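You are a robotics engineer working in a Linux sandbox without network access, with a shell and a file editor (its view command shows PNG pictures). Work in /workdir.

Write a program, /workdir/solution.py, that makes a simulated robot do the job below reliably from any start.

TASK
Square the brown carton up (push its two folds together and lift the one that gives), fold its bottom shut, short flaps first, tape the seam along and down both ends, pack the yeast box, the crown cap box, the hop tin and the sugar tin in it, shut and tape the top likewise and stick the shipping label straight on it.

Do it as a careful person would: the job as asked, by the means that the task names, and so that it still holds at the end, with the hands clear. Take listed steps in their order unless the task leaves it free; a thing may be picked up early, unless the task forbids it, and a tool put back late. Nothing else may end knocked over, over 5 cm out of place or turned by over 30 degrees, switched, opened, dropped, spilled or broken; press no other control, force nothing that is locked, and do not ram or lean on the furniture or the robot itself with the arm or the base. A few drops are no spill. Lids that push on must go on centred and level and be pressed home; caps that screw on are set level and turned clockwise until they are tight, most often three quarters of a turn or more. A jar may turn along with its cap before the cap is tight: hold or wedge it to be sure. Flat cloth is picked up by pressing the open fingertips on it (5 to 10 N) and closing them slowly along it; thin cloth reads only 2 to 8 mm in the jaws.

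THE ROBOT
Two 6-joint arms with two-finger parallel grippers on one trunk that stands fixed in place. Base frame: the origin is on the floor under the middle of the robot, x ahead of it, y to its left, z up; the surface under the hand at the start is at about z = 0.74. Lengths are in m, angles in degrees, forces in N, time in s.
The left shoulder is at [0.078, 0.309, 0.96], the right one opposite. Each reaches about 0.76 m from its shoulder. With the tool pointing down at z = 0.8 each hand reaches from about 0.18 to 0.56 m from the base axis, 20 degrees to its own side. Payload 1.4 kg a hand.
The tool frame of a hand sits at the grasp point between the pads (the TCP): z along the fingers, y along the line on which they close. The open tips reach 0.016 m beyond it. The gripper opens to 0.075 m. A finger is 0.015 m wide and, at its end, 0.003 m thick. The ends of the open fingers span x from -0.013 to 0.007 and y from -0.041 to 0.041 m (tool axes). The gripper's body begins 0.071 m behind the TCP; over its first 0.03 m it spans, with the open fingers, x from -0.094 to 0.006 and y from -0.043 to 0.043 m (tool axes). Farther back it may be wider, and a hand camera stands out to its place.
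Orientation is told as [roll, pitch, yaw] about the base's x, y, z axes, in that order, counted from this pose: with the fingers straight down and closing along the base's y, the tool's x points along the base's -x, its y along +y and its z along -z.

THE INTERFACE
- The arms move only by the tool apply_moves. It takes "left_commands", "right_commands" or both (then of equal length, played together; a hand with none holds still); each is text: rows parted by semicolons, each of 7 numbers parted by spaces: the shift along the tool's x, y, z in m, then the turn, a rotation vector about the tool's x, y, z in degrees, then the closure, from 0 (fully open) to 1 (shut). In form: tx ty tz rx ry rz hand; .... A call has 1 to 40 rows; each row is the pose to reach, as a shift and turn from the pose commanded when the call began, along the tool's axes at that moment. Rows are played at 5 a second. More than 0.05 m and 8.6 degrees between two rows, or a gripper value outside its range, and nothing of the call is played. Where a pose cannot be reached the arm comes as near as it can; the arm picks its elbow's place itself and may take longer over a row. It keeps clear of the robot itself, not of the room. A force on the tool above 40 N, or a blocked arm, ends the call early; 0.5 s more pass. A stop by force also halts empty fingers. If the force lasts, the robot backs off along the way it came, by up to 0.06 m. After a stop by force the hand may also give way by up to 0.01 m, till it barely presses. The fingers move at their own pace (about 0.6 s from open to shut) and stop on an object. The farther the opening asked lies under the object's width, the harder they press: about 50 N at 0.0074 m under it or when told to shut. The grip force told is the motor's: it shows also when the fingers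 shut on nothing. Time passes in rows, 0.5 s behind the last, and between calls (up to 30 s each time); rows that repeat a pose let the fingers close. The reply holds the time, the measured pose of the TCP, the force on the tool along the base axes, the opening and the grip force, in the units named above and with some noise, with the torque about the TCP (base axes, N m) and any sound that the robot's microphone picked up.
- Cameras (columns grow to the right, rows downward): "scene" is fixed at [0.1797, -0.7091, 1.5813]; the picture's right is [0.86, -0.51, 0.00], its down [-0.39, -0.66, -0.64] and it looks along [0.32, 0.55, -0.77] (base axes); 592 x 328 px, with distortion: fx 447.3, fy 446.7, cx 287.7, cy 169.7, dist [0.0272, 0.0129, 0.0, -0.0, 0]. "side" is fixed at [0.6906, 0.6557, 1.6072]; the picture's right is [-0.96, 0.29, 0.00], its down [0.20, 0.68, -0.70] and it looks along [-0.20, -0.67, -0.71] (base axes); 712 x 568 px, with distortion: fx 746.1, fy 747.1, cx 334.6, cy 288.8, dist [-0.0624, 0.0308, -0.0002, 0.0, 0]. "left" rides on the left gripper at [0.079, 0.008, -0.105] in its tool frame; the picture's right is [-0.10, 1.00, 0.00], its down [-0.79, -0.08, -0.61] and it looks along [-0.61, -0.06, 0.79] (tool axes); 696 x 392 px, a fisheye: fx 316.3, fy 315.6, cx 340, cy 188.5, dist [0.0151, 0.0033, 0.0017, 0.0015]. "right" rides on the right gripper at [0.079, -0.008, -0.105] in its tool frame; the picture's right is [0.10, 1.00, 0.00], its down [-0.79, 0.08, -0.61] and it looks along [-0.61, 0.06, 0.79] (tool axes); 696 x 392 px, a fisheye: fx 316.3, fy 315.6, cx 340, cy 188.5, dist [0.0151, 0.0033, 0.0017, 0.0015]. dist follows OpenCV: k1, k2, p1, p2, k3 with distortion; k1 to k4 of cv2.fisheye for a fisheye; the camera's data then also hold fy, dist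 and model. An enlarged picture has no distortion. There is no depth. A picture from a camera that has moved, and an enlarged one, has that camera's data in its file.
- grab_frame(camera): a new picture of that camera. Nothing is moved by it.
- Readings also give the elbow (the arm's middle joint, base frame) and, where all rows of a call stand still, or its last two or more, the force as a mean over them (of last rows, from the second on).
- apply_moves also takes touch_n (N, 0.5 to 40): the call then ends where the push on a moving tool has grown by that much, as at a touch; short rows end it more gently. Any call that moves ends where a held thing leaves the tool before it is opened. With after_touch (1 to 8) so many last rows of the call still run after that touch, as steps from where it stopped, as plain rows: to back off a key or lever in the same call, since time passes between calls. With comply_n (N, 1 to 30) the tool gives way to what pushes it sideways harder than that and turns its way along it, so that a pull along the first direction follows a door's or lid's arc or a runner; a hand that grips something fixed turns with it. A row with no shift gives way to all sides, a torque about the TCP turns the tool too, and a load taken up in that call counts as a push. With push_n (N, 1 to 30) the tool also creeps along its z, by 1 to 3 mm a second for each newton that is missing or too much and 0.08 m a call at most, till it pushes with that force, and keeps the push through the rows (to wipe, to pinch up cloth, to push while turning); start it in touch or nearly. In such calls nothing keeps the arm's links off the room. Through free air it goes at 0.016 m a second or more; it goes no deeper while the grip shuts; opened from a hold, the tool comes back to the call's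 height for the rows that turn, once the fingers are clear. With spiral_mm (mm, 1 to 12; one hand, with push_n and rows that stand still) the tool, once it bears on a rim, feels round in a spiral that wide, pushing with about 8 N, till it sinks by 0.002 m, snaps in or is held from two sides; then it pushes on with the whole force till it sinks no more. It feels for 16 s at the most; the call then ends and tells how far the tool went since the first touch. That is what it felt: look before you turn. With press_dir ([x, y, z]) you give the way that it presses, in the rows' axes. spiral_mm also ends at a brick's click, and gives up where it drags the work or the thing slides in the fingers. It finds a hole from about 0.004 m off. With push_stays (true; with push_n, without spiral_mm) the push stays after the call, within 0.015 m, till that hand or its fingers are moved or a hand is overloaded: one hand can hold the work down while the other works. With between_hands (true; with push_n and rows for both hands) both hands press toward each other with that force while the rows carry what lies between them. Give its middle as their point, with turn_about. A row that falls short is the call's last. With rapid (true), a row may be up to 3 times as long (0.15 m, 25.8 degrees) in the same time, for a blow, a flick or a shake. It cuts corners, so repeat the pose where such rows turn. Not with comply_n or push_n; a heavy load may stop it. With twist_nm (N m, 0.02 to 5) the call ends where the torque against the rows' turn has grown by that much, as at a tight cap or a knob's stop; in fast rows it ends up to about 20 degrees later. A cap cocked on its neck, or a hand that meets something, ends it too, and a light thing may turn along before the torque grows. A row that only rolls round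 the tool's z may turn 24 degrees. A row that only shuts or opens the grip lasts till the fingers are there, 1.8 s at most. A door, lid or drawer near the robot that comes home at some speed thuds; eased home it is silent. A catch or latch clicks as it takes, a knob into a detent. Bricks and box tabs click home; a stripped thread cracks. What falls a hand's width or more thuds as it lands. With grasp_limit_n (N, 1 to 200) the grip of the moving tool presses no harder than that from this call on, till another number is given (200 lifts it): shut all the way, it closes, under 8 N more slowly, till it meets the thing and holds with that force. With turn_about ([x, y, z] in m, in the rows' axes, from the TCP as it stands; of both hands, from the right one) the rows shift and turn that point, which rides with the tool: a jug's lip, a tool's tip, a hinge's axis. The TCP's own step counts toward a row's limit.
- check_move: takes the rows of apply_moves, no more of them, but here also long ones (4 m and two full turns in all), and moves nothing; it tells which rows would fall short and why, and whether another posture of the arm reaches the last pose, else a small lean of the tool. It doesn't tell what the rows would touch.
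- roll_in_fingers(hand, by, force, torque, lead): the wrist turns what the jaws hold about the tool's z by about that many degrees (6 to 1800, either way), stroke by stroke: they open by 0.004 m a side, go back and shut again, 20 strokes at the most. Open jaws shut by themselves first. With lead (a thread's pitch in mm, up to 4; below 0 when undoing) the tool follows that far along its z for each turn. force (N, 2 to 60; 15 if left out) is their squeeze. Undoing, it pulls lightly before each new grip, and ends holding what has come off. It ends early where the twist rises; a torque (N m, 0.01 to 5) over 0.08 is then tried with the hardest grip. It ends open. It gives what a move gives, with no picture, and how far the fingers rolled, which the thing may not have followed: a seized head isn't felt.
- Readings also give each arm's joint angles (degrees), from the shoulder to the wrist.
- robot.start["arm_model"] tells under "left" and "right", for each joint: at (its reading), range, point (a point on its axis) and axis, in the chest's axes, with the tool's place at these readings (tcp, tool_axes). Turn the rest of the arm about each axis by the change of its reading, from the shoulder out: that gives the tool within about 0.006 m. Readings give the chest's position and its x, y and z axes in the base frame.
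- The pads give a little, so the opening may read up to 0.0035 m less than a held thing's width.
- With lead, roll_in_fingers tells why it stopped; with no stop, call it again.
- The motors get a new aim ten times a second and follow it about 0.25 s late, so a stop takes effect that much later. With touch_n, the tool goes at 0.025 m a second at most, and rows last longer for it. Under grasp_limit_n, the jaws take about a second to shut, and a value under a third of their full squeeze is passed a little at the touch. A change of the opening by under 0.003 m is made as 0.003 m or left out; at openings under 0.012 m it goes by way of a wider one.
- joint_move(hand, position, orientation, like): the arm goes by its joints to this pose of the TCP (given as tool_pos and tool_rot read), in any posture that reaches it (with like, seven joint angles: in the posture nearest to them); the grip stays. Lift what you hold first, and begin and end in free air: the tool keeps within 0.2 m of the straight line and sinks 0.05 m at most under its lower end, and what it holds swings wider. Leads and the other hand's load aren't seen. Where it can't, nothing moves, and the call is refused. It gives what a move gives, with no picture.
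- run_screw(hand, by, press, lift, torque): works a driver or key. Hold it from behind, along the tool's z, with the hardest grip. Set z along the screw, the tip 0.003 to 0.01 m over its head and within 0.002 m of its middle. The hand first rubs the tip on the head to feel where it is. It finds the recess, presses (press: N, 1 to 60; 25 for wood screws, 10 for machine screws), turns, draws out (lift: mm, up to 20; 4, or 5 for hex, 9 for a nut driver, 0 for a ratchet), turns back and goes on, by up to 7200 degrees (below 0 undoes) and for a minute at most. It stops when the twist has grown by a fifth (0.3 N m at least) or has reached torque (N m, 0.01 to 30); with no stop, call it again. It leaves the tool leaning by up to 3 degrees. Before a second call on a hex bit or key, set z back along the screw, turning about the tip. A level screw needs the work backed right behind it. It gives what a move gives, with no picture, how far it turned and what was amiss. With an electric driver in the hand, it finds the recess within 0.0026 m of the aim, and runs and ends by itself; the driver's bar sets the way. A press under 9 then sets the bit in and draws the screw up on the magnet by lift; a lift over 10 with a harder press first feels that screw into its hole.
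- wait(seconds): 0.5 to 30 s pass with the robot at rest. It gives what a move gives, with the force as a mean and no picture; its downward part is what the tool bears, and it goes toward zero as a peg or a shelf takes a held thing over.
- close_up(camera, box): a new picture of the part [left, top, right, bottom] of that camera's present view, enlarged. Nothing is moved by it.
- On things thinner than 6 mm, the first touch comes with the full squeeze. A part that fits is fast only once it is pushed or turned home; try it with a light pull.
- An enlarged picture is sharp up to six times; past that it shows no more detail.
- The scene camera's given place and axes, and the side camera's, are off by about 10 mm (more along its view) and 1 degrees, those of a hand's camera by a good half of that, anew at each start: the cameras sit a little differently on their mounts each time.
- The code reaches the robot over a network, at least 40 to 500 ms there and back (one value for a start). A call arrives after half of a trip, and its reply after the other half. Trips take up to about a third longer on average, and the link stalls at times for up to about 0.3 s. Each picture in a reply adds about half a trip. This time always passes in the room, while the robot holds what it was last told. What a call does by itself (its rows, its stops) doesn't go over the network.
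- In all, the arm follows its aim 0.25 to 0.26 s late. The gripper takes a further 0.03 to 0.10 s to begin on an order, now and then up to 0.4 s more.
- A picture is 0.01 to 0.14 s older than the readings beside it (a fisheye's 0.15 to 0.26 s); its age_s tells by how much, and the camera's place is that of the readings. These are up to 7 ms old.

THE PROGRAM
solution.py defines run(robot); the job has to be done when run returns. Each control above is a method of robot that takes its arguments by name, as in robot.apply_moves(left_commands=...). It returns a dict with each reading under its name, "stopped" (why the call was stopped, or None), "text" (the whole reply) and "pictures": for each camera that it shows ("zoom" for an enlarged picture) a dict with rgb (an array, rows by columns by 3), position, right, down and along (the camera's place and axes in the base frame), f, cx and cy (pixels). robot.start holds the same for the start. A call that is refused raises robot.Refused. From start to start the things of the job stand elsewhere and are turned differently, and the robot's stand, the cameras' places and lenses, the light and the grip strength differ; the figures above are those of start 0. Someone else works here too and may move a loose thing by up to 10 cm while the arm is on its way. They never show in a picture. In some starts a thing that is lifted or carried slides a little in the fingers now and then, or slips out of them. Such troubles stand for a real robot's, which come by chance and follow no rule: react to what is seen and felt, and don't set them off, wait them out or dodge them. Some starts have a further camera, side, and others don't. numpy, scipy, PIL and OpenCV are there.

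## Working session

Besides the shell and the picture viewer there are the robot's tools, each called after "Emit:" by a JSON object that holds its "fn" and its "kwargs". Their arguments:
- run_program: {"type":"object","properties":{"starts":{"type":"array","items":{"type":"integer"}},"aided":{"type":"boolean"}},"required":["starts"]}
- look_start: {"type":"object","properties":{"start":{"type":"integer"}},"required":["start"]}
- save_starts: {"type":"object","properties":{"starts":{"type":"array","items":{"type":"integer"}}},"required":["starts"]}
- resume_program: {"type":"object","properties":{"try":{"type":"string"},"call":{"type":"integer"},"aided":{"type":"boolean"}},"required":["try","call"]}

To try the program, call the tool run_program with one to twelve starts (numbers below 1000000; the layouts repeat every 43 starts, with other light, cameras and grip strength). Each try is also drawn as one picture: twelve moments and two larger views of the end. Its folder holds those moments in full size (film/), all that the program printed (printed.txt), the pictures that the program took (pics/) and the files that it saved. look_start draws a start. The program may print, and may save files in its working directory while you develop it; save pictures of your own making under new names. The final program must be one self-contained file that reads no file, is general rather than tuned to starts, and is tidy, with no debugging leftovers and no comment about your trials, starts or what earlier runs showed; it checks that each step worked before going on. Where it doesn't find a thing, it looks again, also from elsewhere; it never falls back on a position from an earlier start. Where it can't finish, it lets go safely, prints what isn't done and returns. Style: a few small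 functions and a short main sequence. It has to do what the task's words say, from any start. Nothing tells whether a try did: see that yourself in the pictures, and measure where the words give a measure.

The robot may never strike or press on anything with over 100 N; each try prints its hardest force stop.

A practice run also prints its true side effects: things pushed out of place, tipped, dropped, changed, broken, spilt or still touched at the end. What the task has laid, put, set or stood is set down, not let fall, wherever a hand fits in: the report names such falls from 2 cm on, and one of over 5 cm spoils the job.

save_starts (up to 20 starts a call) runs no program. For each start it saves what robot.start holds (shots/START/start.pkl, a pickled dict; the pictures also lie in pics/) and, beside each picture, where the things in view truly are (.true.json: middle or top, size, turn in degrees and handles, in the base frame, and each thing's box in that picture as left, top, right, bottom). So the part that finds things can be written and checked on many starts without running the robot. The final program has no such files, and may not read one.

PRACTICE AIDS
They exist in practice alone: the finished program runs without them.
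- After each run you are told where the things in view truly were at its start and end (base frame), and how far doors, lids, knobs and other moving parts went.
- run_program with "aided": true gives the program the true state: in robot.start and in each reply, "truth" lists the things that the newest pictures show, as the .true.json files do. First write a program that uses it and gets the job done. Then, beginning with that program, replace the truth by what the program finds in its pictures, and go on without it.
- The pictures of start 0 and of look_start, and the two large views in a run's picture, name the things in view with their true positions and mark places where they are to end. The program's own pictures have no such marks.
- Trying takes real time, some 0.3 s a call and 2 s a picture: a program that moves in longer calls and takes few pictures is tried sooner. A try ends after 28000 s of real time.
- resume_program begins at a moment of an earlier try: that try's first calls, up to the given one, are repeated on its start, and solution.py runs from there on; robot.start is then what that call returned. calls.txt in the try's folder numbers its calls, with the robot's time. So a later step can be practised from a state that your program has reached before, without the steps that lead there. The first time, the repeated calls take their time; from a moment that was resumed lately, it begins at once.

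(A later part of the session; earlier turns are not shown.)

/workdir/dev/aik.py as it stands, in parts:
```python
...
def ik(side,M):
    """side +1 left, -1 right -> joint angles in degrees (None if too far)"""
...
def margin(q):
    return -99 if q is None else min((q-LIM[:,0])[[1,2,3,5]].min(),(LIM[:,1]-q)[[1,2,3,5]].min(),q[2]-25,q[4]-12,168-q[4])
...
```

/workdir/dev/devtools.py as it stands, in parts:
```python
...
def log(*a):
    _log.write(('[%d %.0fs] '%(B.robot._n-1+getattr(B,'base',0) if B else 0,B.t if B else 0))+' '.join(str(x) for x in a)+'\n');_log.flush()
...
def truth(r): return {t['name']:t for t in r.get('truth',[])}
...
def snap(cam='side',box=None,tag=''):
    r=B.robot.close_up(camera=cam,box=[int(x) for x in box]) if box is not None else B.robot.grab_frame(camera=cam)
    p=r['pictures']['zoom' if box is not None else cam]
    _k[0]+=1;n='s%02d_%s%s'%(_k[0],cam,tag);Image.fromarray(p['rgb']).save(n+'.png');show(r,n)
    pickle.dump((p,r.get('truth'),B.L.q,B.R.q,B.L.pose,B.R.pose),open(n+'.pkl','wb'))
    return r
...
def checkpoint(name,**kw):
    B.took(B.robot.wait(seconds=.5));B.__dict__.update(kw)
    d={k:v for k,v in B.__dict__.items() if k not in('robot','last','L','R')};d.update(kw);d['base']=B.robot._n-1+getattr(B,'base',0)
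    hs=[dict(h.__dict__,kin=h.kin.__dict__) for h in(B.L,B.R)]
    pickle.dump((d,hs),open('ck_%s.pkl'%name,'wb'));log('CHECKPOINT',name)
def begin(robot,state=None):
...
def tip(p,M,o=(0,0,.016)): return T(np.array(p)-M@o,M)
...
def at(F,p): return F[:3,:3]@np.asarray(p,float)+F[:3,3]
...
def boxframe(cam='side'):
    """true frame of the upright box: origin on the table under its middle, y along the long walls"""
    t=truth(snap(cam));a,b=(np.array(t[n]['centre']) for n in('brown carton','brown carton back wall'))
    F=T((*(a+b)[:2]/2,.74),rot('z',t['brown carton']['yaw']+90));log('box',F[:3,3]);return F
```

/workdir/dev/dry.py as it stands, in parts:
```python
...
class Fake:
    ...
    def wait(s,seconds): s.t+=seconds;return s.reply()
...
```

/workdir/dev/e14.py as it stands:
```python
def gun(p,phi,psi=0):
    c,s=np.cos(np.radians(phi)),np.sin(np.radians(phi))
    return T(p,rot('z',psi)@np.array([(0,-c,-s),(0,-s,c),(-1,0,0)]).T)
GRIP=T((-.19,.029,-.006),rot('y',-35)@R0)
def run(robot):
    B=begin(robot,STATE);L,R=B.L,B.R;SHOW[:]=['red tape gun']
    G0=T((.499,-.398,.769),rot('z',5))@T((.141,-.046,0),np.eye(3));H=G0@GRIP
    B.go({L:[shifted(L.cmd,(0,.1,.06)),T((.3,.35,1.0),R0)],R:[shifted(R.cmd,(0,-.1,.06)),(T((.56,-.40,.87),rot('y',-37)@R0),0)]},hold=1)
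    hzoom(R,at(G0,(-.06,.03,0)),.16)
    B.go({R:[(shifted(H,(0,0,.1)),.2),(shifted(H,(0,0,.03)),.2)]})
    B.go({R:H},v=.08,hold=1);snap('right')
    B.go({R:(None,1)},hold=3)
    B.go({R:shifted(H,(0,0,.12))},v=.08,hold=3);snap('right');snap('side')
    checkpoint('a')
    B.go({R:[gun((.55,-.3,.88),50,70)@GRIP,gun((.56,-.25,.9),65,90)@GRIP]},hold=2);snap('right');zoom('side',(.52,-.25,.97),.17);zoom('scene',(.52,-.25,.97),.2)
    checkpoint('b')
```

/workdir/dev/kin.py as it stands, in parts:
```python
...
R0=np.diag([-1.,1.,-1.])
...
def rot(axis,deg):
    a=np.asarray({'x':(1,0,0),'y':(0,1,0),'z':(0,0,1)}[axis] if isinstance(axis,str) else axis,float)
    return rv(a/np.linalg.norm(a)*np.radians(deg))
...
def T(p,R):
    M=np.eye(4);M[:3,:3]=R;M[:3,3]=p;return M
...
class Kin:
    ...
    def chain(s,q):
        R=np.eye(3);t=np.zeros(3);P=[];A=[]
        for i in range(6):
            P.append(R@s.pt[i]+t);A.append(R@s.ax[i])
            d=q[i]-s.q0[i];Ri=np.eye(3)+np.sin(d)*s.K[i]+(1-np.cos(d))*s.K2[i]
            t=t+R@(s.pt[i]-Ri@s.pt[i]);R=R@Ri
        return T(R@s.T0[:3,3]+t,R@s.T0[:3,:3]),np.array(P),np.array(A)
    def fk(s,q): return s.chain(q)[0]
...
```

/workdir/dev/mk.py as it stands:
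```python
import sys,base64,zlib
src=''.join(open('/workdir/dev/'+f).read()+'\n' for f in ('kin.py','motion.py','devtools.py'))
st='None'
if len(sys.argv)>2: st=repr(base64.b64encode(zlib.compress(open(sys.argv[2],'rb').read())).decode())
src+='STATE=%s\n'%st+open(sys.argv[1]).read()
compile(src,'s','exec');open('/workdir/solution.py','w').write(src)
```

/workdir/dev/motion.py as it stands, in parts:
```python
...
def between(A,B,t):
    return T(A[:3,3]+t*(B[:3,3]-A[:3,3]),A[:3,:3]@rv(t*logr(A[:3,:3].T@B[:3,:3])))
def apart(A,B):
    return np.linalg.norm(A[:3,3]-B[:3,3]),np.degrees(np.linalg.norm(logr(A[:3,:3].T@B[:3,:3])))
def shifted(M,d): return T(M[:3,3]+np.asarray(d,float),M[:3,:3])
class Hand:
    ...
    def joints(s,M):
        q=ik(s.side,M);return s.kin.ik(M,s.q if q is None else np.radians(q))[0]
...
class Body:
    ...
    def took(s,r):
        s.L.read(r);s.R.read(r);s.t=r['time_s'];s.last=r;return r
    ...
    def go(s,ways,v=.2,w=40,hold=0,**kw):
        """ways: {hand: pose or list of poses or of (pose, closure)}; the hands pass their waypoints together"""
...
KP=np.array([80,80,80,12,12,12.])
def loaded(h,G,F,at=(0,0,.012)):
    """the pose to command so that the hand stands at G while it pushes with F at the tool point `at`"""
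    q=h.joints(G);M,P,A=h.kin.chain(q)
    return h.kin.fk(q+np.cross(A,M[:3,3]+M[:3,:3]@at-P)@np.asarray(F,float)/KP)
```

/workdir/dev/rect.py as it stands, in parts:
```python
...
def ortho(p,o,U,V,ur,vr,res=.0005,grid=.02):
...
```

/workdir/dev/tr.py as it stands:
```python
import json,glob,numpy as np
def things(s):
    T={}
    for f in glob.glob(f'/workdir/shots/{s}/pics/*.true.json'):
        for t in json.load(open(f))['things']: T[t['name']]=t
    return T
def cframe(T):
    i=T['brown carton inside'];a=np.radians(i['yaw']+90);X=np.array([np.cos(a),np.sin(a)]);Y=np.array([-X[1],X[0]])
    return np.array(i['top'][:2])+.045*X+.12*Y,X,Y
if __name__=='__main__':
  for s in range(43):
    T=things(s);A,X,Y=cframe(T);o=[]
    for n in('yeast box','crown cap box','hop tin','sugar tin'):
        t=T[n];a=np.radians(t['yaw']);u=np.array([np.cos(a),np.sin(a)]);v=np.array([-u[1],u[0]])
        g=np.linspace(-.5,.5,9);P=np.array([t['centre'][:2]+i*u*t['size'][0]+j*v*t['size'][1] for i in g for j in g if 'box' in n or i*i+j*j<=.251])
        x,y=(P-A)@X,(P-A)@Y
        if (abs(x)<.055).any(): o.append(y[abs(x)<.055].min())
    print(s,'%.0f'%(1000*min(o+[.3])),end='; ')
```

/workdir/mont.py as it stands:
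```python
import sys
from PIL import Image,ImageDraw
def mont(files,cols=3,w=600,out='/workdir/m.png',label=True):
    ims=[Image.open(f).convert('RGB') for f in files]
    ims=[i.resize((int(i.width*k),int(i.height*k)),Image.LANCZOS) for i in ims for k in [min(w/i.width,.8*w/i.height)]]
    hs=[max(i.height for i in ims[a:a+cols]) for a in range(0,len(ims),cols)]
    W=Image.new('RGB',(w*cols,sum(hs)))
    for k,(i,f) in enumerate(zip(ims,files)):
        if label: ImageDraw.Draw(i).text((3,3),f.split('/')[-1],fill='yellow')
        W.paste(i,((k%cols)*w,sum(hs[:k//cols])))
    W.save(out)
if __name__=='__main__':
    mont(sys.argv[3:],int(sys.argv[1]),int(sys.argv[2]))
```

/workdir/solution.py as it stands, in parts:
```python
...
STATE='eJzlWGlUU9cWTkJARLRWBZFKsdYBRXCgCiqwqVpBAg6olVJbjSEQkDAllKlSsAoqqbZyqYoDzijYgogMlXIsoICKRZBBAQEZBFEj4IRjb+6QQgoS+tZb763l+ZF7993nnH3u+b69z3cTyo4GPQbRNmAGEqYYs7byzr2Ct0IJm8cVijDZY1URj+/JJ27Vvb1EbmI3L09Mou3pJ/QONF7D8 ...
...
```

View /workdir/m.png

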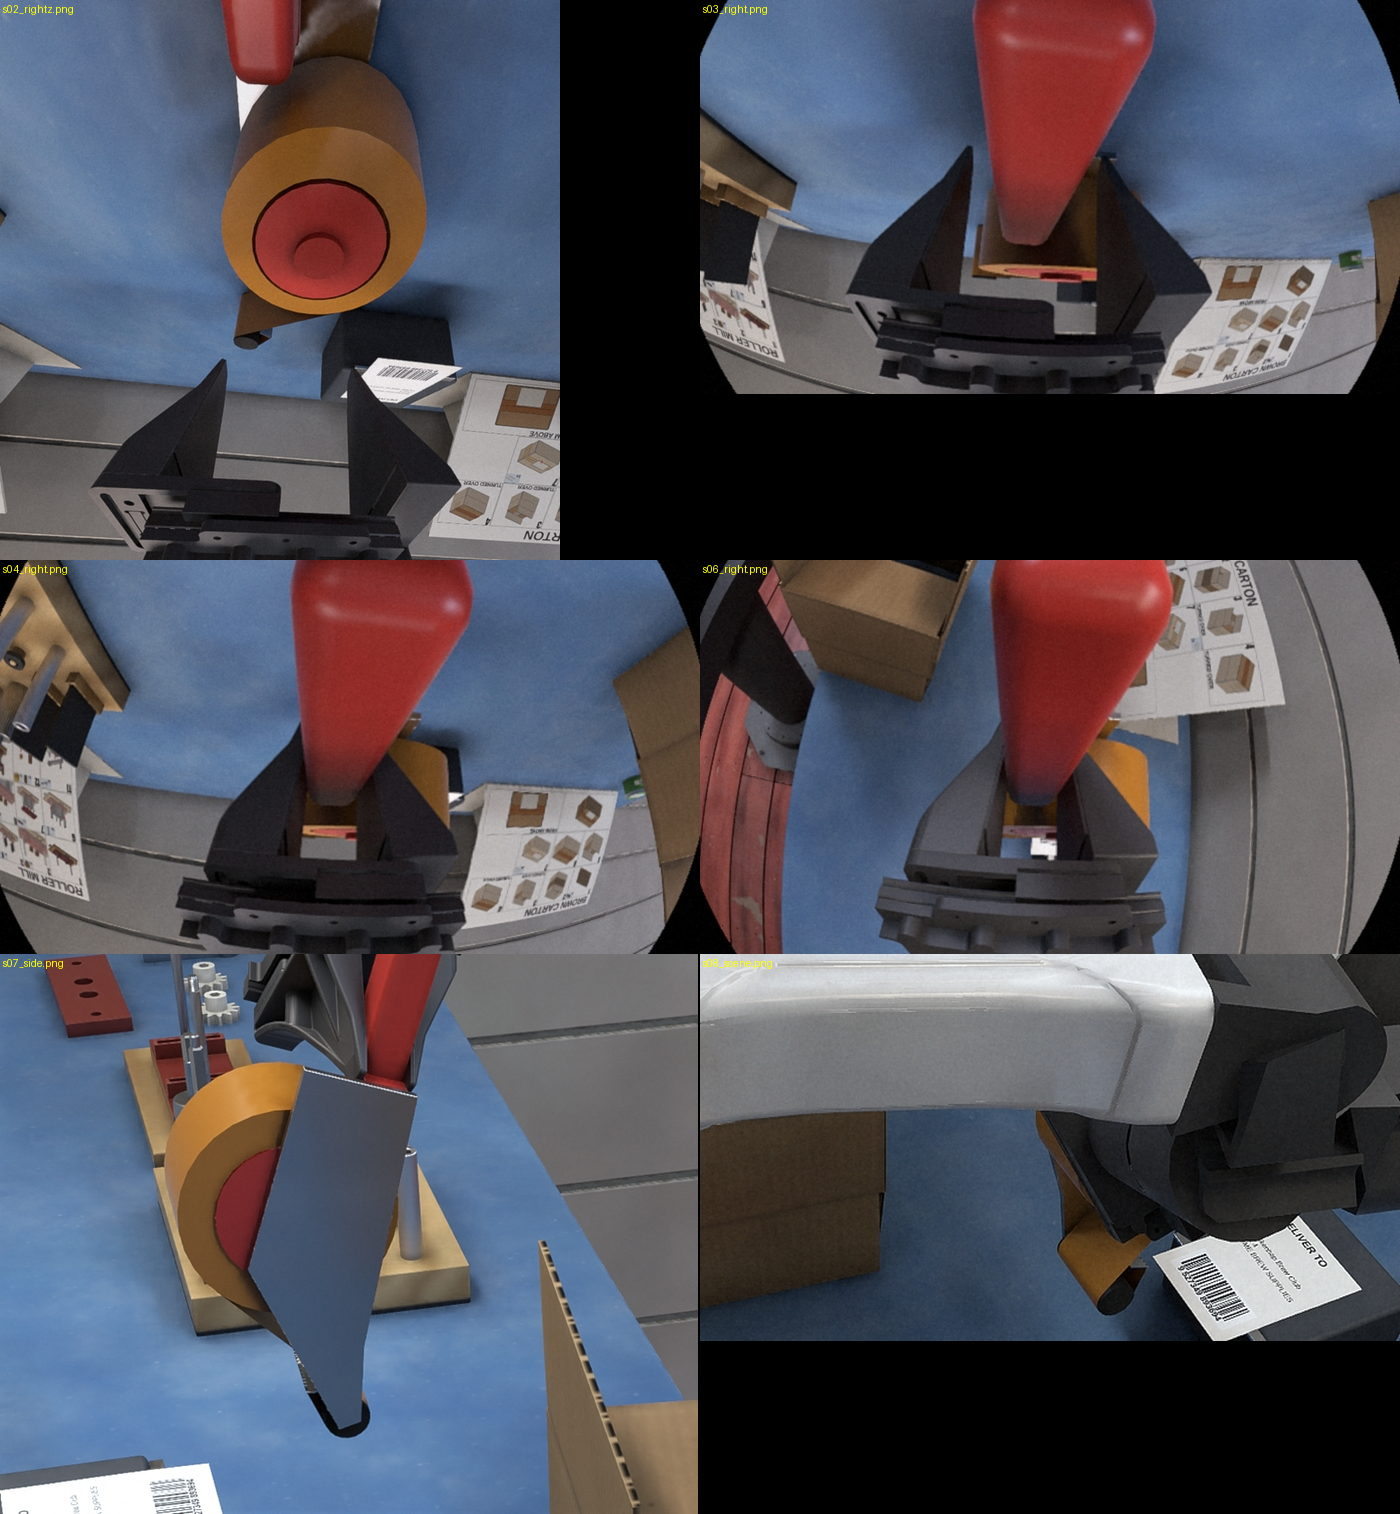

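```bash
cd /workdir; ls runs/005_start*/[cdz]*.png; python3 mont.py 4 330 runs/005_start*/[dz]*.png runs/004_start3/z*.png
```

```text
runs/005_start15/c0.png
runs/005_start15/c1.png
runs/005_start15/c2.png
runs/005_start15/d0.png
runs/005_start15/d1.png
runs/005_start15/z0.png
runs/005_start15/z1.png
runs/005_start27/c0.png
runs/005_start27/c1.png
runs/005_start27/c2.png
runs/005_start27/d0.png
runs/005_start27/d1.png
runs/005_start27/z0.png
runs/005_start27/z1.png
runs/005_start29/c0.png
runs/005_start29/c1.png
runs/005_start29/c2.png
runs/005_start29/d0.png
runs/005_start29/d1.png
runs/005_start29/z0.png
runs/005_start29/z1.png
```

View /workdir/m.png

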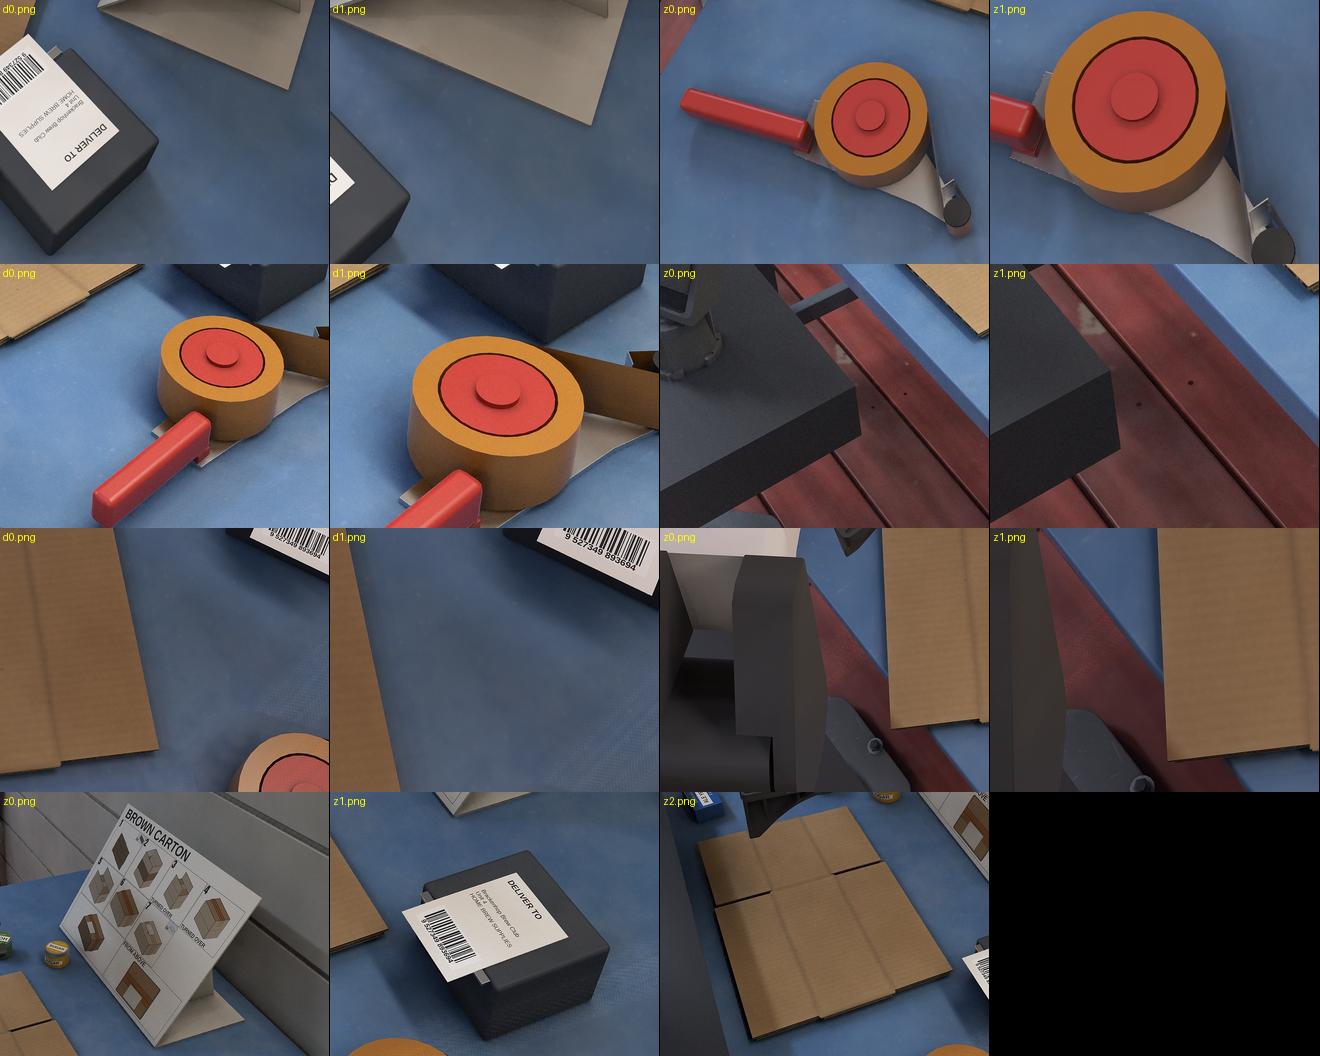

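```bash
cd /workdir; python3 -c "
from PIL import Image
a=Image.open('runs/005_start15/z0.png');print(a.size);W,H=a.size
b=a.crop((int(W*.62),int(H*.42),W,int(H*.95)));b=b.resize((b.width*2,b.height*2),Image.LANCZOS);b.save('/tmp/a.png')
a=Image.open('runs/005_start15/z1.png');W,H=a.size
b=a.crop((int(W*.6),int(H*.5),W,H));b=b.resize((b.width*2,b.height*2),Image.LANCZOS);b.save('/tmp/b.png')
"; python3 mont.py 2 600 /tmp/a.png /tmp/b.png
```

```text
(712, 571)
```

View /workdir/m.png

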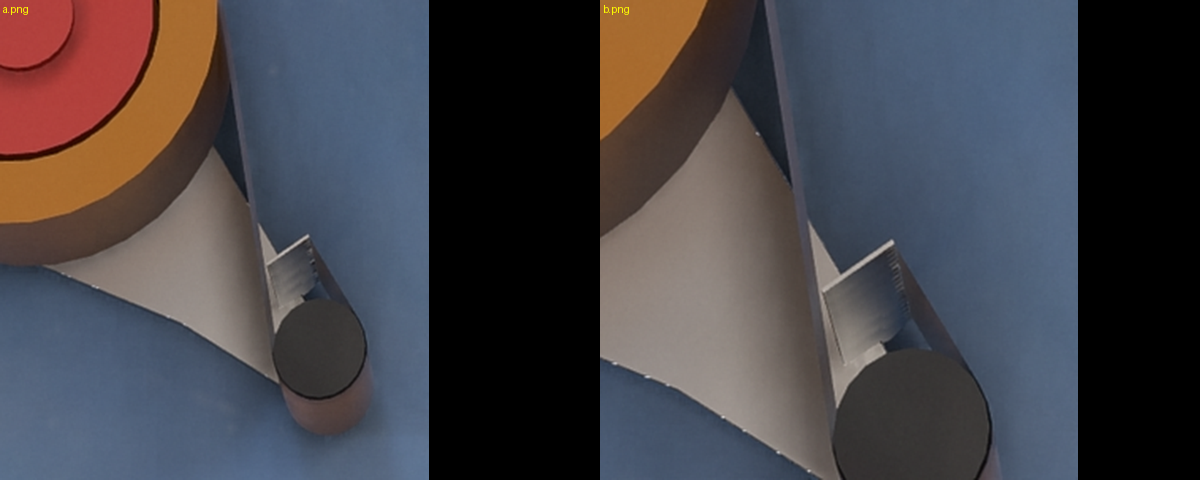

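```bash
cd /workdir/dev; cat coll.py; cat > w5.py <<'EOF'
from kin import *
from aik import *
import itertools,pickle
p=pickle.load(open('../runs/034_start12/s01_side.pkl','rb'))[0]
for z in(.84,.86,.88):
    d=p['along']+p['right']*(624-p['cx'])/p['f']+p['down']*(158-p['cy'])/p['f'];print(p['position']+d*(z-p['position'][2])/d[2])
def gun(F,s,z,phi):
    "F: box frame with x along the travel"
    c,n=np.cos(np.radians(phi)),np.sin(np.radians(phi))
    return F@T((s,0,z),np.array([(-c,0,-n),(-n,0,c),(0,1,0)]).T)
def path(H): return [(-.134,H-.05,82),(-.134,H,78),(-.1,H+.012,68),(0,H+.012,58),(.12,H+.012,42),(.134,H-.05,38),(.134,H-.06,68)]
out=[]
for psi,cx,cy,tau in itertools.product(range(110,211,10),(.36,.4,.44,.48),(-.04,.02,.08,.14),(-15,0,15,25,35,45)):
    F=T((cx,cy,.74),rot('z',psi));G=T((-.19,.029,-.006),rot('y',-tau)@R0)
    m=[min(margin(ik(-1,gun(F,*a)@G)) for a in path(H)) for H in(.19,.109)]
    out.append((round(min(m)),psi,cx,cy,tau))
out.sort(reverse=True)
for psi in range(110,211,10): print([o for o in out if o[1]==psi][:5])
for tau in (-15,0,15,25,35,45): print([o for o in out if o[4]==tau][:4])
EOF
python3 w5.py
```

```text
import pickle,numpy as np
from kin import *
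LI,SX,SF,SM,BEAM=pickle.load(open('/workdir/dev/spheres.pkl','rb'))
def spheres(k,q,c):
    M,P,A=k.chain(q);F=[]
    for i in(1,2):
        x=unit(P[i+1]-P[i]);F.append(T(P[i],np.c_[x,A[1],np.cross(x,A[1])]))
    F+=[T(P[4],np.c_[A[4],A[1],np.cross(A[4],A[1])]),T(P[5],np.c_[A[4],np.cross(A[5],A[4]),A[5]]),M]
    F=np.array(F)[LI];x=SX[:,:3]+(1-c)*SF[:,None]*(0,.0375,0)
    return np.einsum('nij,nj->ni',F[:,:3,:3],x)+F[:,:3,3]
def arms(a,b):
    g=np.linalg.norm(a[:,None]-b[None],axis=2)-SX[:,3][:,None]-SX[:,3]-SM
    return g.min(),np.unravel_index(g.argmin(),g.shape)
def beam(a):
    e=np.maximum(np.c_[a[:,0]-.173,a[:,2]-.852],0);return (np.linalg.norm(e,axis=1)-SX[:,3])[3:].min()
def table(a): return (a[:,2]-SX[:,3]-.74)[:20].min()
[-0.05270233 -0.01344775  0.84      ]
[-0.02905059  0.01378267  0.86      ]
[-0.00539885  0.0410131   0.88      ]
[(-46, 110, 0.36, 0.14, -15), (-48, 110, 0.4, 0.14, -15), (-49, 110, 0.36, 0.08, -15), (-50, 110, 0.4, 0.08, -15), (-51, 110, 0.44, 0.08, -15)]
[(-49, 120, 0.48, -0.04, 15), (-51, 120, 0.48, 0.02, 15), (-51, 120, 0.44, -0.04, 15), (-51, 120, 0.36, 0.14, -15), (-52, 120, 0.4, 0.14, -15)]
[(-45, 130, 0.48, -0.04, 15), (-47, 130, 0.44, -0.04, 15), (-48, 130, 0.48, 0.02, 15), (-49, 130, 0.44, 0.02, 15), (-50, 130, 0.48, 0.08, 15)]
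[(-42, 140, 0.48, -0.04, 15), (-43, 140, 0.44, -0.04, 15), (-44, 140, 0.48, 0.02, 15), (-45, 140, 0.48, -0.04, 25), (-45, 140, 0.44, 0.02, 15)]
[(-38, 150, 0.48, -0.04, 25), (-38, 150, 0.48, -0.04, 15), (-40, 150, 0.48, 0.02, 15), (-40, 150, 0.48, -0.04, 35), (-40, 150, 0.44, -0.04, 15)]
[(-31, 160, 0.48, -0.04, 35), (-31, 160, 0.48, -0.04, 25), (-33, 160, 0.48, -0.04, 15), (-34, 160, 0.48, 0.02, 25), (-34, 160, 0.44, -0.04, 35)]
[(-21, 170, 0.48, -0.04, 25), (-23, 170, 0.44, -0.04, 35), (-24, 170, 0.44, -0.04, 45), (-25, 170, 0.44, -0.04, 25), (-26, 170, 0.48, -0.04, 15)]
[(-10, 180, 0.44, -0.04, 25), (-13, 180, 0.4, -0.04, 35), (-15, 180, 0.4, -0.04, 25), (-17, 180, 0.44, -0.04, 15), (-18, 180, 0.4, -0.04, 45)]
[(-12, 190, 0.36, 0.02, 35), (-13, 190, 0.4, -0.04, 15), (-14, 190, 0.36, 0.02, 25), (-16, 190, 0.4, 0.02, 15), (-16, 190, 0.36, -0.04, 45)]
[(-54, 200, 0.4, 0.08, 0), (-54, 200, 0.4, 0.02, 0), (-54, 200, 0.36, 0.14, 0), (-54, 200, 0.36, 0.08, 0), (-54, 200, 0.36, 0.02, 0)]
[(-54, 210, 0.36, 0.08, 0), (-99, 210, 0.48, 0.14, 45), (-99, 210, 0.48, 0.14, 35), (-99, 210, 0.48, 0.14, 25), (-99, 210, 0.48, 0.14, 15)]
[(-46, 110, 0.36, 0.14, -15), (-48, 110, 0.4, 0.14, -15), (-49, 110, 0.36, 0.08, -15), (-50, 110, 0.4, 0.08, -15)]
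[(-54, 210, 0.36, 0.08, 0), (-54, 200, 0.4, 0.08, 0), (-54, 200, 0.4, 0.02, 0), (-54, 200, 0.36, 0.14, 0)]
[(-13, 190, 0.4, -0.04, 15), (-16, 190, 0.4, 0.02, 15), (-17, 180, 0.44, -0.04, 15), (-23, 190, 0.4, 0.08, 15)]
[(-10, 180, 0.44, -0.04, 25), (-14, 190, 0.36, 0.02, 25), (-15, 180, 0.4, -0.04, 25), (-19, 180, 0.44, 0.02, 25)]
[(-12, 190, 0.36, 0.02, 35), (-13, 180, 0.4, -0.04, 35), (-19, 180, 0.36, -0.04, 35), (-21, 180, 0.4, 0.02, 35)]
[(-16, 190, 0.36, -0.04, 45), (-18, 180, 0.4, -0.04, 45), (-24, 170, 0.44, -0.04, 45), (-28, 180, 0.36, 0.02, 45)]
```

```bash
cd /workdir/dev; cat > w5.py <<'EOF'
from kin import *
from aik import *
import itertools,pickle
def gun(s,z,phi):
    "box frame with x along the travel"
    c,n=np.cos(np.radians(phi)),np.sin(np.radians(phi))
    return T((s,0,z),np.array([(-c,0,-n),(-n,0,c),(0,1,0)]).T)
def path(H): return [(-.134,H-.05,(80,90,100)),(-.134,H,(75,85,100)),(-.1,H+.012,(45,60,80,100)),(0,H+.012,(30,45,60,80)),(.12,H+.012,(25,40,60)),(.134,H-.05,(20,30,40)),(.134,H-.06,(65,))]
PP=[[gun(s,z,f) for f in fs] for H in(.19,.109) for s,z,fs in path(H)]
for side,flip in itertools.product((-1,1),(0,180)):
  out=[]
  for psi,cx,cy,tau in itertools.product(range(0,360,15),(.36,.42,.48),(-.06,.02,.1,.18),(-30,-15,0,15,30,45)):
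    F=T((cx,cy,.74),rot('z',psi));G=T((-.19,.029,-.006),rot('y',-tau)@rot('z',flip)@R0);m=99
    for ps in PP:
        m=min(m,max(margin(ik(side,F@p@G)) for p in ps))
        if m<-5: break
    if m>=-5: out.append((round(m),psi,cx,cy,tau))
  out.sort(reverse=True);print('side',side,'flip',flip)
  for psi in range(0,360,15):
    o=[o for o in out if o[1]==psi][:4]
    if o: print('  ',*o)
EOF
time python3 w5.py
```

```text
side -1 flip 0
   (-2, 195, 0.36, -0.06, 45) (-4, 195, 0.36, -0.06, 30) (-4, 195, 0.36, -0.06, 15)
side -1 flip 180
   (8, 90, 0.48, -0.06, 0) (8, 90, 0.42, -0.06, 0) (3, 90, 0.36, -0.06, 0)
   (24, 105, 0.48, -0.06, 0) (18, 105, 0.42, -0.06, 0) (16, 105, 0.42, 0.02, 0) (14, 105, 0.48, -0.06, 15)
   (31, 120, 0.48, 0.02, 0) (26, 120, 0.48, -0.06, 0) (26, 120, 0.42, 0.02, 0) (24, 120, 0.48, -0.06, 15)
   (37, 135, 0.48, 0.1, 0) (36, 135, 0.48, -0.06, 15) (34, 135, 0.42, 0.1, 0) (33, 135, 0.48, 0.02, 15)
   (38, 150, 0.42, 0.18, 15) (38, 150, 0.42, 0.1, 15) (38, 150, 0.42, 0.02, 15) (37, 150, 0.48, 0.02, 15)
   (40, 165, 0.36, 0.18, 15) (36, 165, 0.36, 0.1, 15) (34, 165, 0.42, 0.1, 15) (32, 165, 0.36, 0.1, 30)
   (20, 180, 0.36, 0.1, 15) (16, 180, 0.36, 0.02, 30) (14, 180, 0.36, 0.18, 15) (11, 180, 0.36, -0.06, 45)
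   (3, 195, 0.36, 0.18, 0)
side 1 flip 0
   (-2, 120, 0.36, 0.1, 30)
side 1 flip 180
   (16, 15, 0.36, -0.06, 0) (8, 15, 0.36, 0.02, 0) (0, 15, 0.36, 0.1, 0)
   (27, 30, 0.36, -0.06, 0) (26, 30, 0.42, -0.06, 0) (17, 30, 0.42, 0.02, 0) (17, 30, 0.36, 0.02, 0)
   (34, 45, 0.48, -0.06, 0) (29, 45, 0.42, -0.06, 0) (28, 45, 0.48, 0.02, 0) (26, 45, 0.42, 0.02, 0)
   (38, 60, 0.48, -0.06, 15) (38, 60, 0.42, -0.06, 15) (36, 60, 0.36, -0.06, 15) (28, 60, 0.48, 0.02, 15)
   (39, 75, 0.48, 0.02, 15) (34, 75, 0.48, -0.06, 15) (31, 75, 0.42, 0.02, 15) (31, 75, 0.42, -0.06, 15)
   (31, 90, 0.48, 0.18, 15) (31, 90, 0.48, 0.1, 30) (30, 90, 0.48, 0.1, 15) (26, 90, 0.42, 0.1, 30)
   (31, 105, 0.48, 0.18, 30) (23, 105, 0.42, 0.18, 30) (20, 105, 0.48, 0.1, 30) (20, 105, 0.42, 0.18, 45)
   (16, 120, 0.36, 0.18, 45) (15, 120, 0.42, 0.18, 45) (12, 120, 0.48, 0.18, 30) (11, 120, 0.36, 0.18, 30)
   (-4, 135, 0.42, 0.18, 30)
real	0m0.960s
user	0m1.094s
sys	0m0.024s
```

```bash
cd /workdir/dev; python3 -c "
import tr
for s in range(43):
    T=tr.things(s);g=T.get('red tape gun');l=T.get('shipping label')
    print(s,g and (g['centre'][:2],g['yaw']),l and (l['centre'][:2],l['yaw']),end=' | ' if s%2==0 else '\n')
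"; cat lay2.py rect.py
```

```text
0 None ([0.676, -0.417], -71.0) | 1 None ([0.676, -0.269], -113.0)
2 None ([0.602, -0.32], -124.0) | 3 None ([0.515, -0.28], -90.0)
4 ([0.449, -0.498], 5.0) ([0.67, -0.387], -113.0) | 5 None ([0.665, -0.38], -90.0)
6 None ([0.796, -0.194], -111.0) | 7 None ([0.677, -0.335], -55.0)
8 ([0.399, -0.448], 5.0) ([0.565, -0.33], -90.0) | 9 None ([0.709, -0.298], -91.0)
10 None ([0.641, -0.322], -95.0) | 11 None ([0.615, -0.38], -90.0)
12 None ([0.665, -0.28], -90.0) | 13 None ([0.548, -0.447], -87.0)
14 None ([0.716, -0.347], -60.0) | 15 ([0.449, -0.448], 5.0) ([0.648, -0.332], -120.0)
16 None ([0.636, -0.381], -100.0) | 17 None ([0.686, -0.395], -63.0)
18 None ([0.675, -0.421], -70.0) | 19 None ([0.653, -0.437], -71.0)
20 None ([0.716, -0.36], -53.0) | 21 None ([0.655, -0.464], -102.0)
22 None ([0.565, -0.33], -90.0) | 23 None ([0.646, -0.356], -74.0)
24 None ([0.651, -0.48], -98.0) | 25 None ([0.607, -0.429], -115.0)
26 None ([0.669, -0.254], -110.0) | 27 None ([0.665, -0.43], -90.0)
28 None ([0.671, -0.38], -112.0) | 29 None ([0.681, -0.274], -70.0)
30 None ([0.515, -0.33], -90.0) | 31 None ([0.728, -0.316], -106.0)
32 None ([0.642, -0.249], -117.0) | 33 ([0.399, -0.448], 5.0) ([0.602, -0.272], -121.0)
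34 ([0.399, -0.448], 5.0) ([0.658, -0.247], -111.0) | 35 None ([0.682, -0.348], -102.0)
36 None ([0.615, -0.48], -90.0) | 37 None ([0.735, -0.247], -52.0)
38 None ([0.565, -0.33], -90.0) | 39 None ([0.658, -0.27], -68.0)
40 None ([0.643, -0.37], -62.0) | 41 None ([0.565, -0.43], -90.0)
42 None ([0.69, -0.413], -69.0) | import cv2,pickle,numpy as np,sys
from rect import *
ims=[]
for s in range(43):
    st=pickle.load(open(f'/workdir/shots/{s}/start.pkl','rb'))
    p=st['pictures'].get('side',st['pictures']['scene'])
    im=ortho(p,(0,0,.74),(0,-1,0),(1,0,0),(-.55,.65),(.15,.9),res=.0048,grid=0)
    for x in(.2,.4,.6,.8):
        for y in(-.4,-.2,0,.2,.4): cv2.circle(im,(int((.55-y)/.0048),int((.9-x)/.0048)),1,(0,255,0),-1)
    cv2.putText(im,str(s),(3,14),0,.5,(255,255,255),2);ims.append(im)
ims+=[ims[0]*0]*5
cv2.imwrite('/workdir/m.png',np.vstack([np.hstack(ims[i:i+6]) for i in range(0,48,6)]))
import cv2,pickle,numpy as np
def proj(p,X):
    d=X-p['position'];x,y,z=d@p['right'],d@p['down'],d@p['along'];k=p.get('dist',[0]*5)
    if p.get('model')=='fisheye':
        r=np.hypot(x,y)+1e-12;t=np.arctan2(r,z);s=t*(1+k[0]*t**2+k[1]*t**4+k[2]*t**6+k[3]*t**8)/r
    else:
        r2=(x*x+y*y)/z**2;s=(1+k[0]*r2+k[1]*r2**2)/z
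    return np.stack([p['cx']+p['f']*s*x,p['cy']+p.get('fy',p['f'])*s*y],-1)
def ortho(p,o,U,V,ur,vr,res=.0005,grid=.02):
    u=np.arange(*ur,res);v=np.arange(vr[1],vr[0],-res)
    X=np.array(o)+u[None,:,None]*np.array(U)+v[:,None,None]*np.array(V)
    m=proj(p,X).astype(np.float32);im=cv2.remap(p['rgb'],m[...,0],m[...,1],cv2.INTER_CUBIC)[...,::-1].copy()
    if grid:
        for a in np.arange(np.ceil(ur[0]/grid),ur[1]/grid):
            for b in np.arange(np.ceil(vr[0]/grid),vr[1]/grid):
                c=(int((a*grid-ur[0])/res),int((vr[1]-b*grid)/res));cv2.circle(im,c,3 if a%5==0 and b%5==0 else 1,(0,255,0),-1)
    return im
```

```bash
cd /workdir/dev; cat > lay3.py <<'EOF'
import cv2,pickle,numpy as np,sys
from rect import *
ims=[]
for s in range(43):
    st=pickle.load(open(f'/workdir/shots/{s}/start.pkl','rb'))
    p=st['pictures'].get('side',st['pictures']['right'])
    im=ortho(p,(0,0,.77),(0,-1,0),(1,0,0),(.1,.75),(.15,.8),res=.0046,grid=0)
    for x in(.2,.4,.6):
        for y in(-.6,-.4,-.2): cv2.circle(im,(int((-.1-y)/.0046),int((.8-x)/.0046)),1,(0,255,0),-1)
    cv2.putText(im,str(s),(3,14),0,.5,(255,255,255),2);ims.append(im)
ims+=[ims[0]*0]*2
cv2.imwrite('/workdir/m.png',np.vstack([np.hstack(ims[i:i+9]) for i in range(0,45,9)]))
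EOF
python3 lay3.py
```

```text
(no output)
```

View /workdir/m.png

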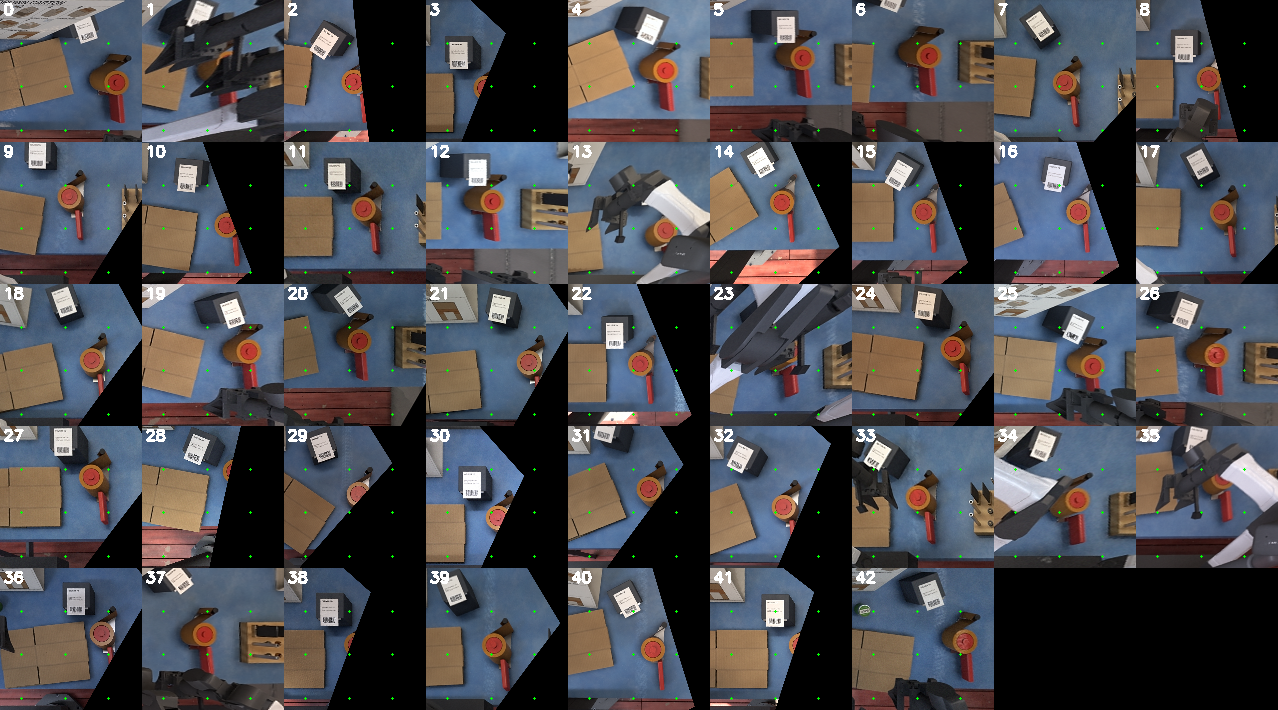

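```bash
cd /workdir/dev
cat > lib.py <<'EOF'
def gunpose(s,z,phi):
    c,n=np.cos(np.radians(phi)),np.sin(np.radians(phi))
    return T((s,0,z),np.array([(-c,0,-n),(-n,0,c),(0,1,0)]).T)
COM=np.array((-.11,.04,0))
def carrying(h,G,grip,F=(0,0,0),W=4.):
    """command that brings the held gun to G while its roller pushes with F"""
    M=G@grip;q=h.joints(M);_,P,A=h.kin.chain(q)
    return h.kin.fk(q+(np.cross(A,at(G,COM)-P)@(0,0,W)+np.cross(A,G[:3,3]-P)@np.asarray(F,float))/KP)
def presser(F,sg,a,half,z,r=.062,lean=32):
    c,s=np.cos(np.radians(a)),np.sin(np.radians(a));n=np.array((0,sg*c,s))
    return F@tip(np.array((0,sg*(half-r*s),z+r*c))+.008*n,rot('x',-lean*sg)@rot('z',-90*sg)@R0,(-.003,0,.010)),F[:3,:3]@n
def spin(deg): return T((0,0,0),rot('z',deg))
def square(F,near):
    """the box frame, turned by half a turn if that brings its heading nearer"""
    return F if F[:3,0]@rot('z',near)[:,0]>0 else F@spin(180)
GRIPB=T((-.188,.029,-.004),rot('y',-15)@rot('z',180)@R0)
EOF
sed -i "s/'devtools.py'))/'devtools.py','lib.py'))/" mk.py
cat > e15.py <<'EOF'
GRIP=T((-.19,.029,-.006),rot('y',-35)@R0)
def run(robot):
    B=begin(robot,STATE);L,R=B.L,B.R;SHOW[:]=['red tape gun','brown carton'];HS=((L,1),(R,-1))
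    G=T((.405,-.274,.769),rot('z',58))
    B.go({R:[carrying(R,shifted(G,(0,0,z)),GRIP) for z in(.1,.03)]},hold=2);log((G@GRIP)[:3,3],apart(R.pose,shifted(G,(0,0,.03))@GRIP));snap('right')
    B.go({R:[carrying(R,G,GRIP),G@GRIP]},v=.05,hold=1)
    B.go({R:[(None,.3),(None,.3),shifted(G@GRIP,(0,0,.1))]});snap('right')
    F=boxframe();P=tip((.085,.02,.255),rot('x',-25)@rot('z',-90)@R0)
    B.go({L:[(shifted(F@P,(0,.03,.04)),.4),F@P]});B.go({L:(None,1)},hold=2)
    F1=T((.40,.08,.74),rot('z',70))
    B.go({L:[shifted(between(F,F1,t),(0,0,z))@P for t,z in((0,.02),(.33,.02),(.66,.02),(1,.02),(1,0))]},v=.1,w=30,hold=1);snap('side')
    B.go({L:[(None,.4),(None,.4),shifted(L.cmd,(0,0,.04))]});F=square(boxframe()@spin(90),0)
    checkpoint('a')
    def P(h,sg,a,f=0,r=.064):
        M,n=presser(F,sg,a,.087,.187,r,47);return loaded(h,M,-f*n) if f else M
    B.go({L:[shifted(L.cmd,(0,.08,.0)),(P(L,1,-25,r=.1),.3),P(L,1,-15)],R:[T((.33,-.25,1.0),R0),(P(R,-1,-25,r=.1),.3),P(R,-1,-15)]})
    for A in((0,10,20),(30,45,60),(75,90)):
        B.go({h:[P(h,sg,a,np.clip(a/4,0,7)) for a in A] for h,sg in HS},v=.06,hold=2);t=truth(snap('side'))
    B.took(robot.wait(seconds=10))
    B.go({h:[P(h,sg,70),P(h,sg,45),P(h,sg,10,r=.1)] for h,sg in HS});F=boxframe()
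    checkpoint('b')
EOF
python3 mk.py e15.py ../runs/036_start12/ck_a.pkl && python3 dry.py 12 .382 0.006 -3;python3 dry.py 12 .4 0.08 70
```

```text
call 8 left SHORT 0.08990176369011162 20 22 [ 27.  41.  35.  84.  67. -63.] [0.468 0.058 1.05 ]
call 9 left SHORT 0.058773741926554206 1 3 [ 31.  48.  29.  88.  68. -60.] [0.468 0.028 1.01 ]
call 10 left SHORT 0.07946122410303214 1 18 [ 31.  45.  31.  85.  68. -60.] [0.468 0.028 1.03 ]
call 16 right SHORT 0.20758136145836506 34 35 [  23.   51.   35.   77.   48. -118.] [ 0.528 -0.002  1.019]
call 17 right SHORT 0.2063122233453306 2 40 [  25.   52.   35.   79.   48. -118.] [0.486 0.001 0.996]
call 25 right SHORT 0.18830023737892324 9 9 [  26.   61.   11.   88.   48. -118.] [0.469 0.001 1.031]
dry ok: 27 calls, 67 s
call 16 left SHORT 0.22539715827314075 11 12 [  -0.   50.   14.   88.   46. -117.] [0.45  0.217 1.019]
call 17 left SHORT 0.08747251159879559 1 11 [   4.   39.   53.   88.   45. -113.] [0.438 0.186 0.993]
call 19 left SHORT 0.005469388584244467 1 9 [  10.   35.   63.   88.   42. -106.] [0.444 0.131 0.989]
call 24 left SHORT 0.1405217413137189 5 5 [   7.   40.   38.   88.   44. -108.] [0.43  0.162 1.031]
dry ok: 26 calls, 46 s
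```

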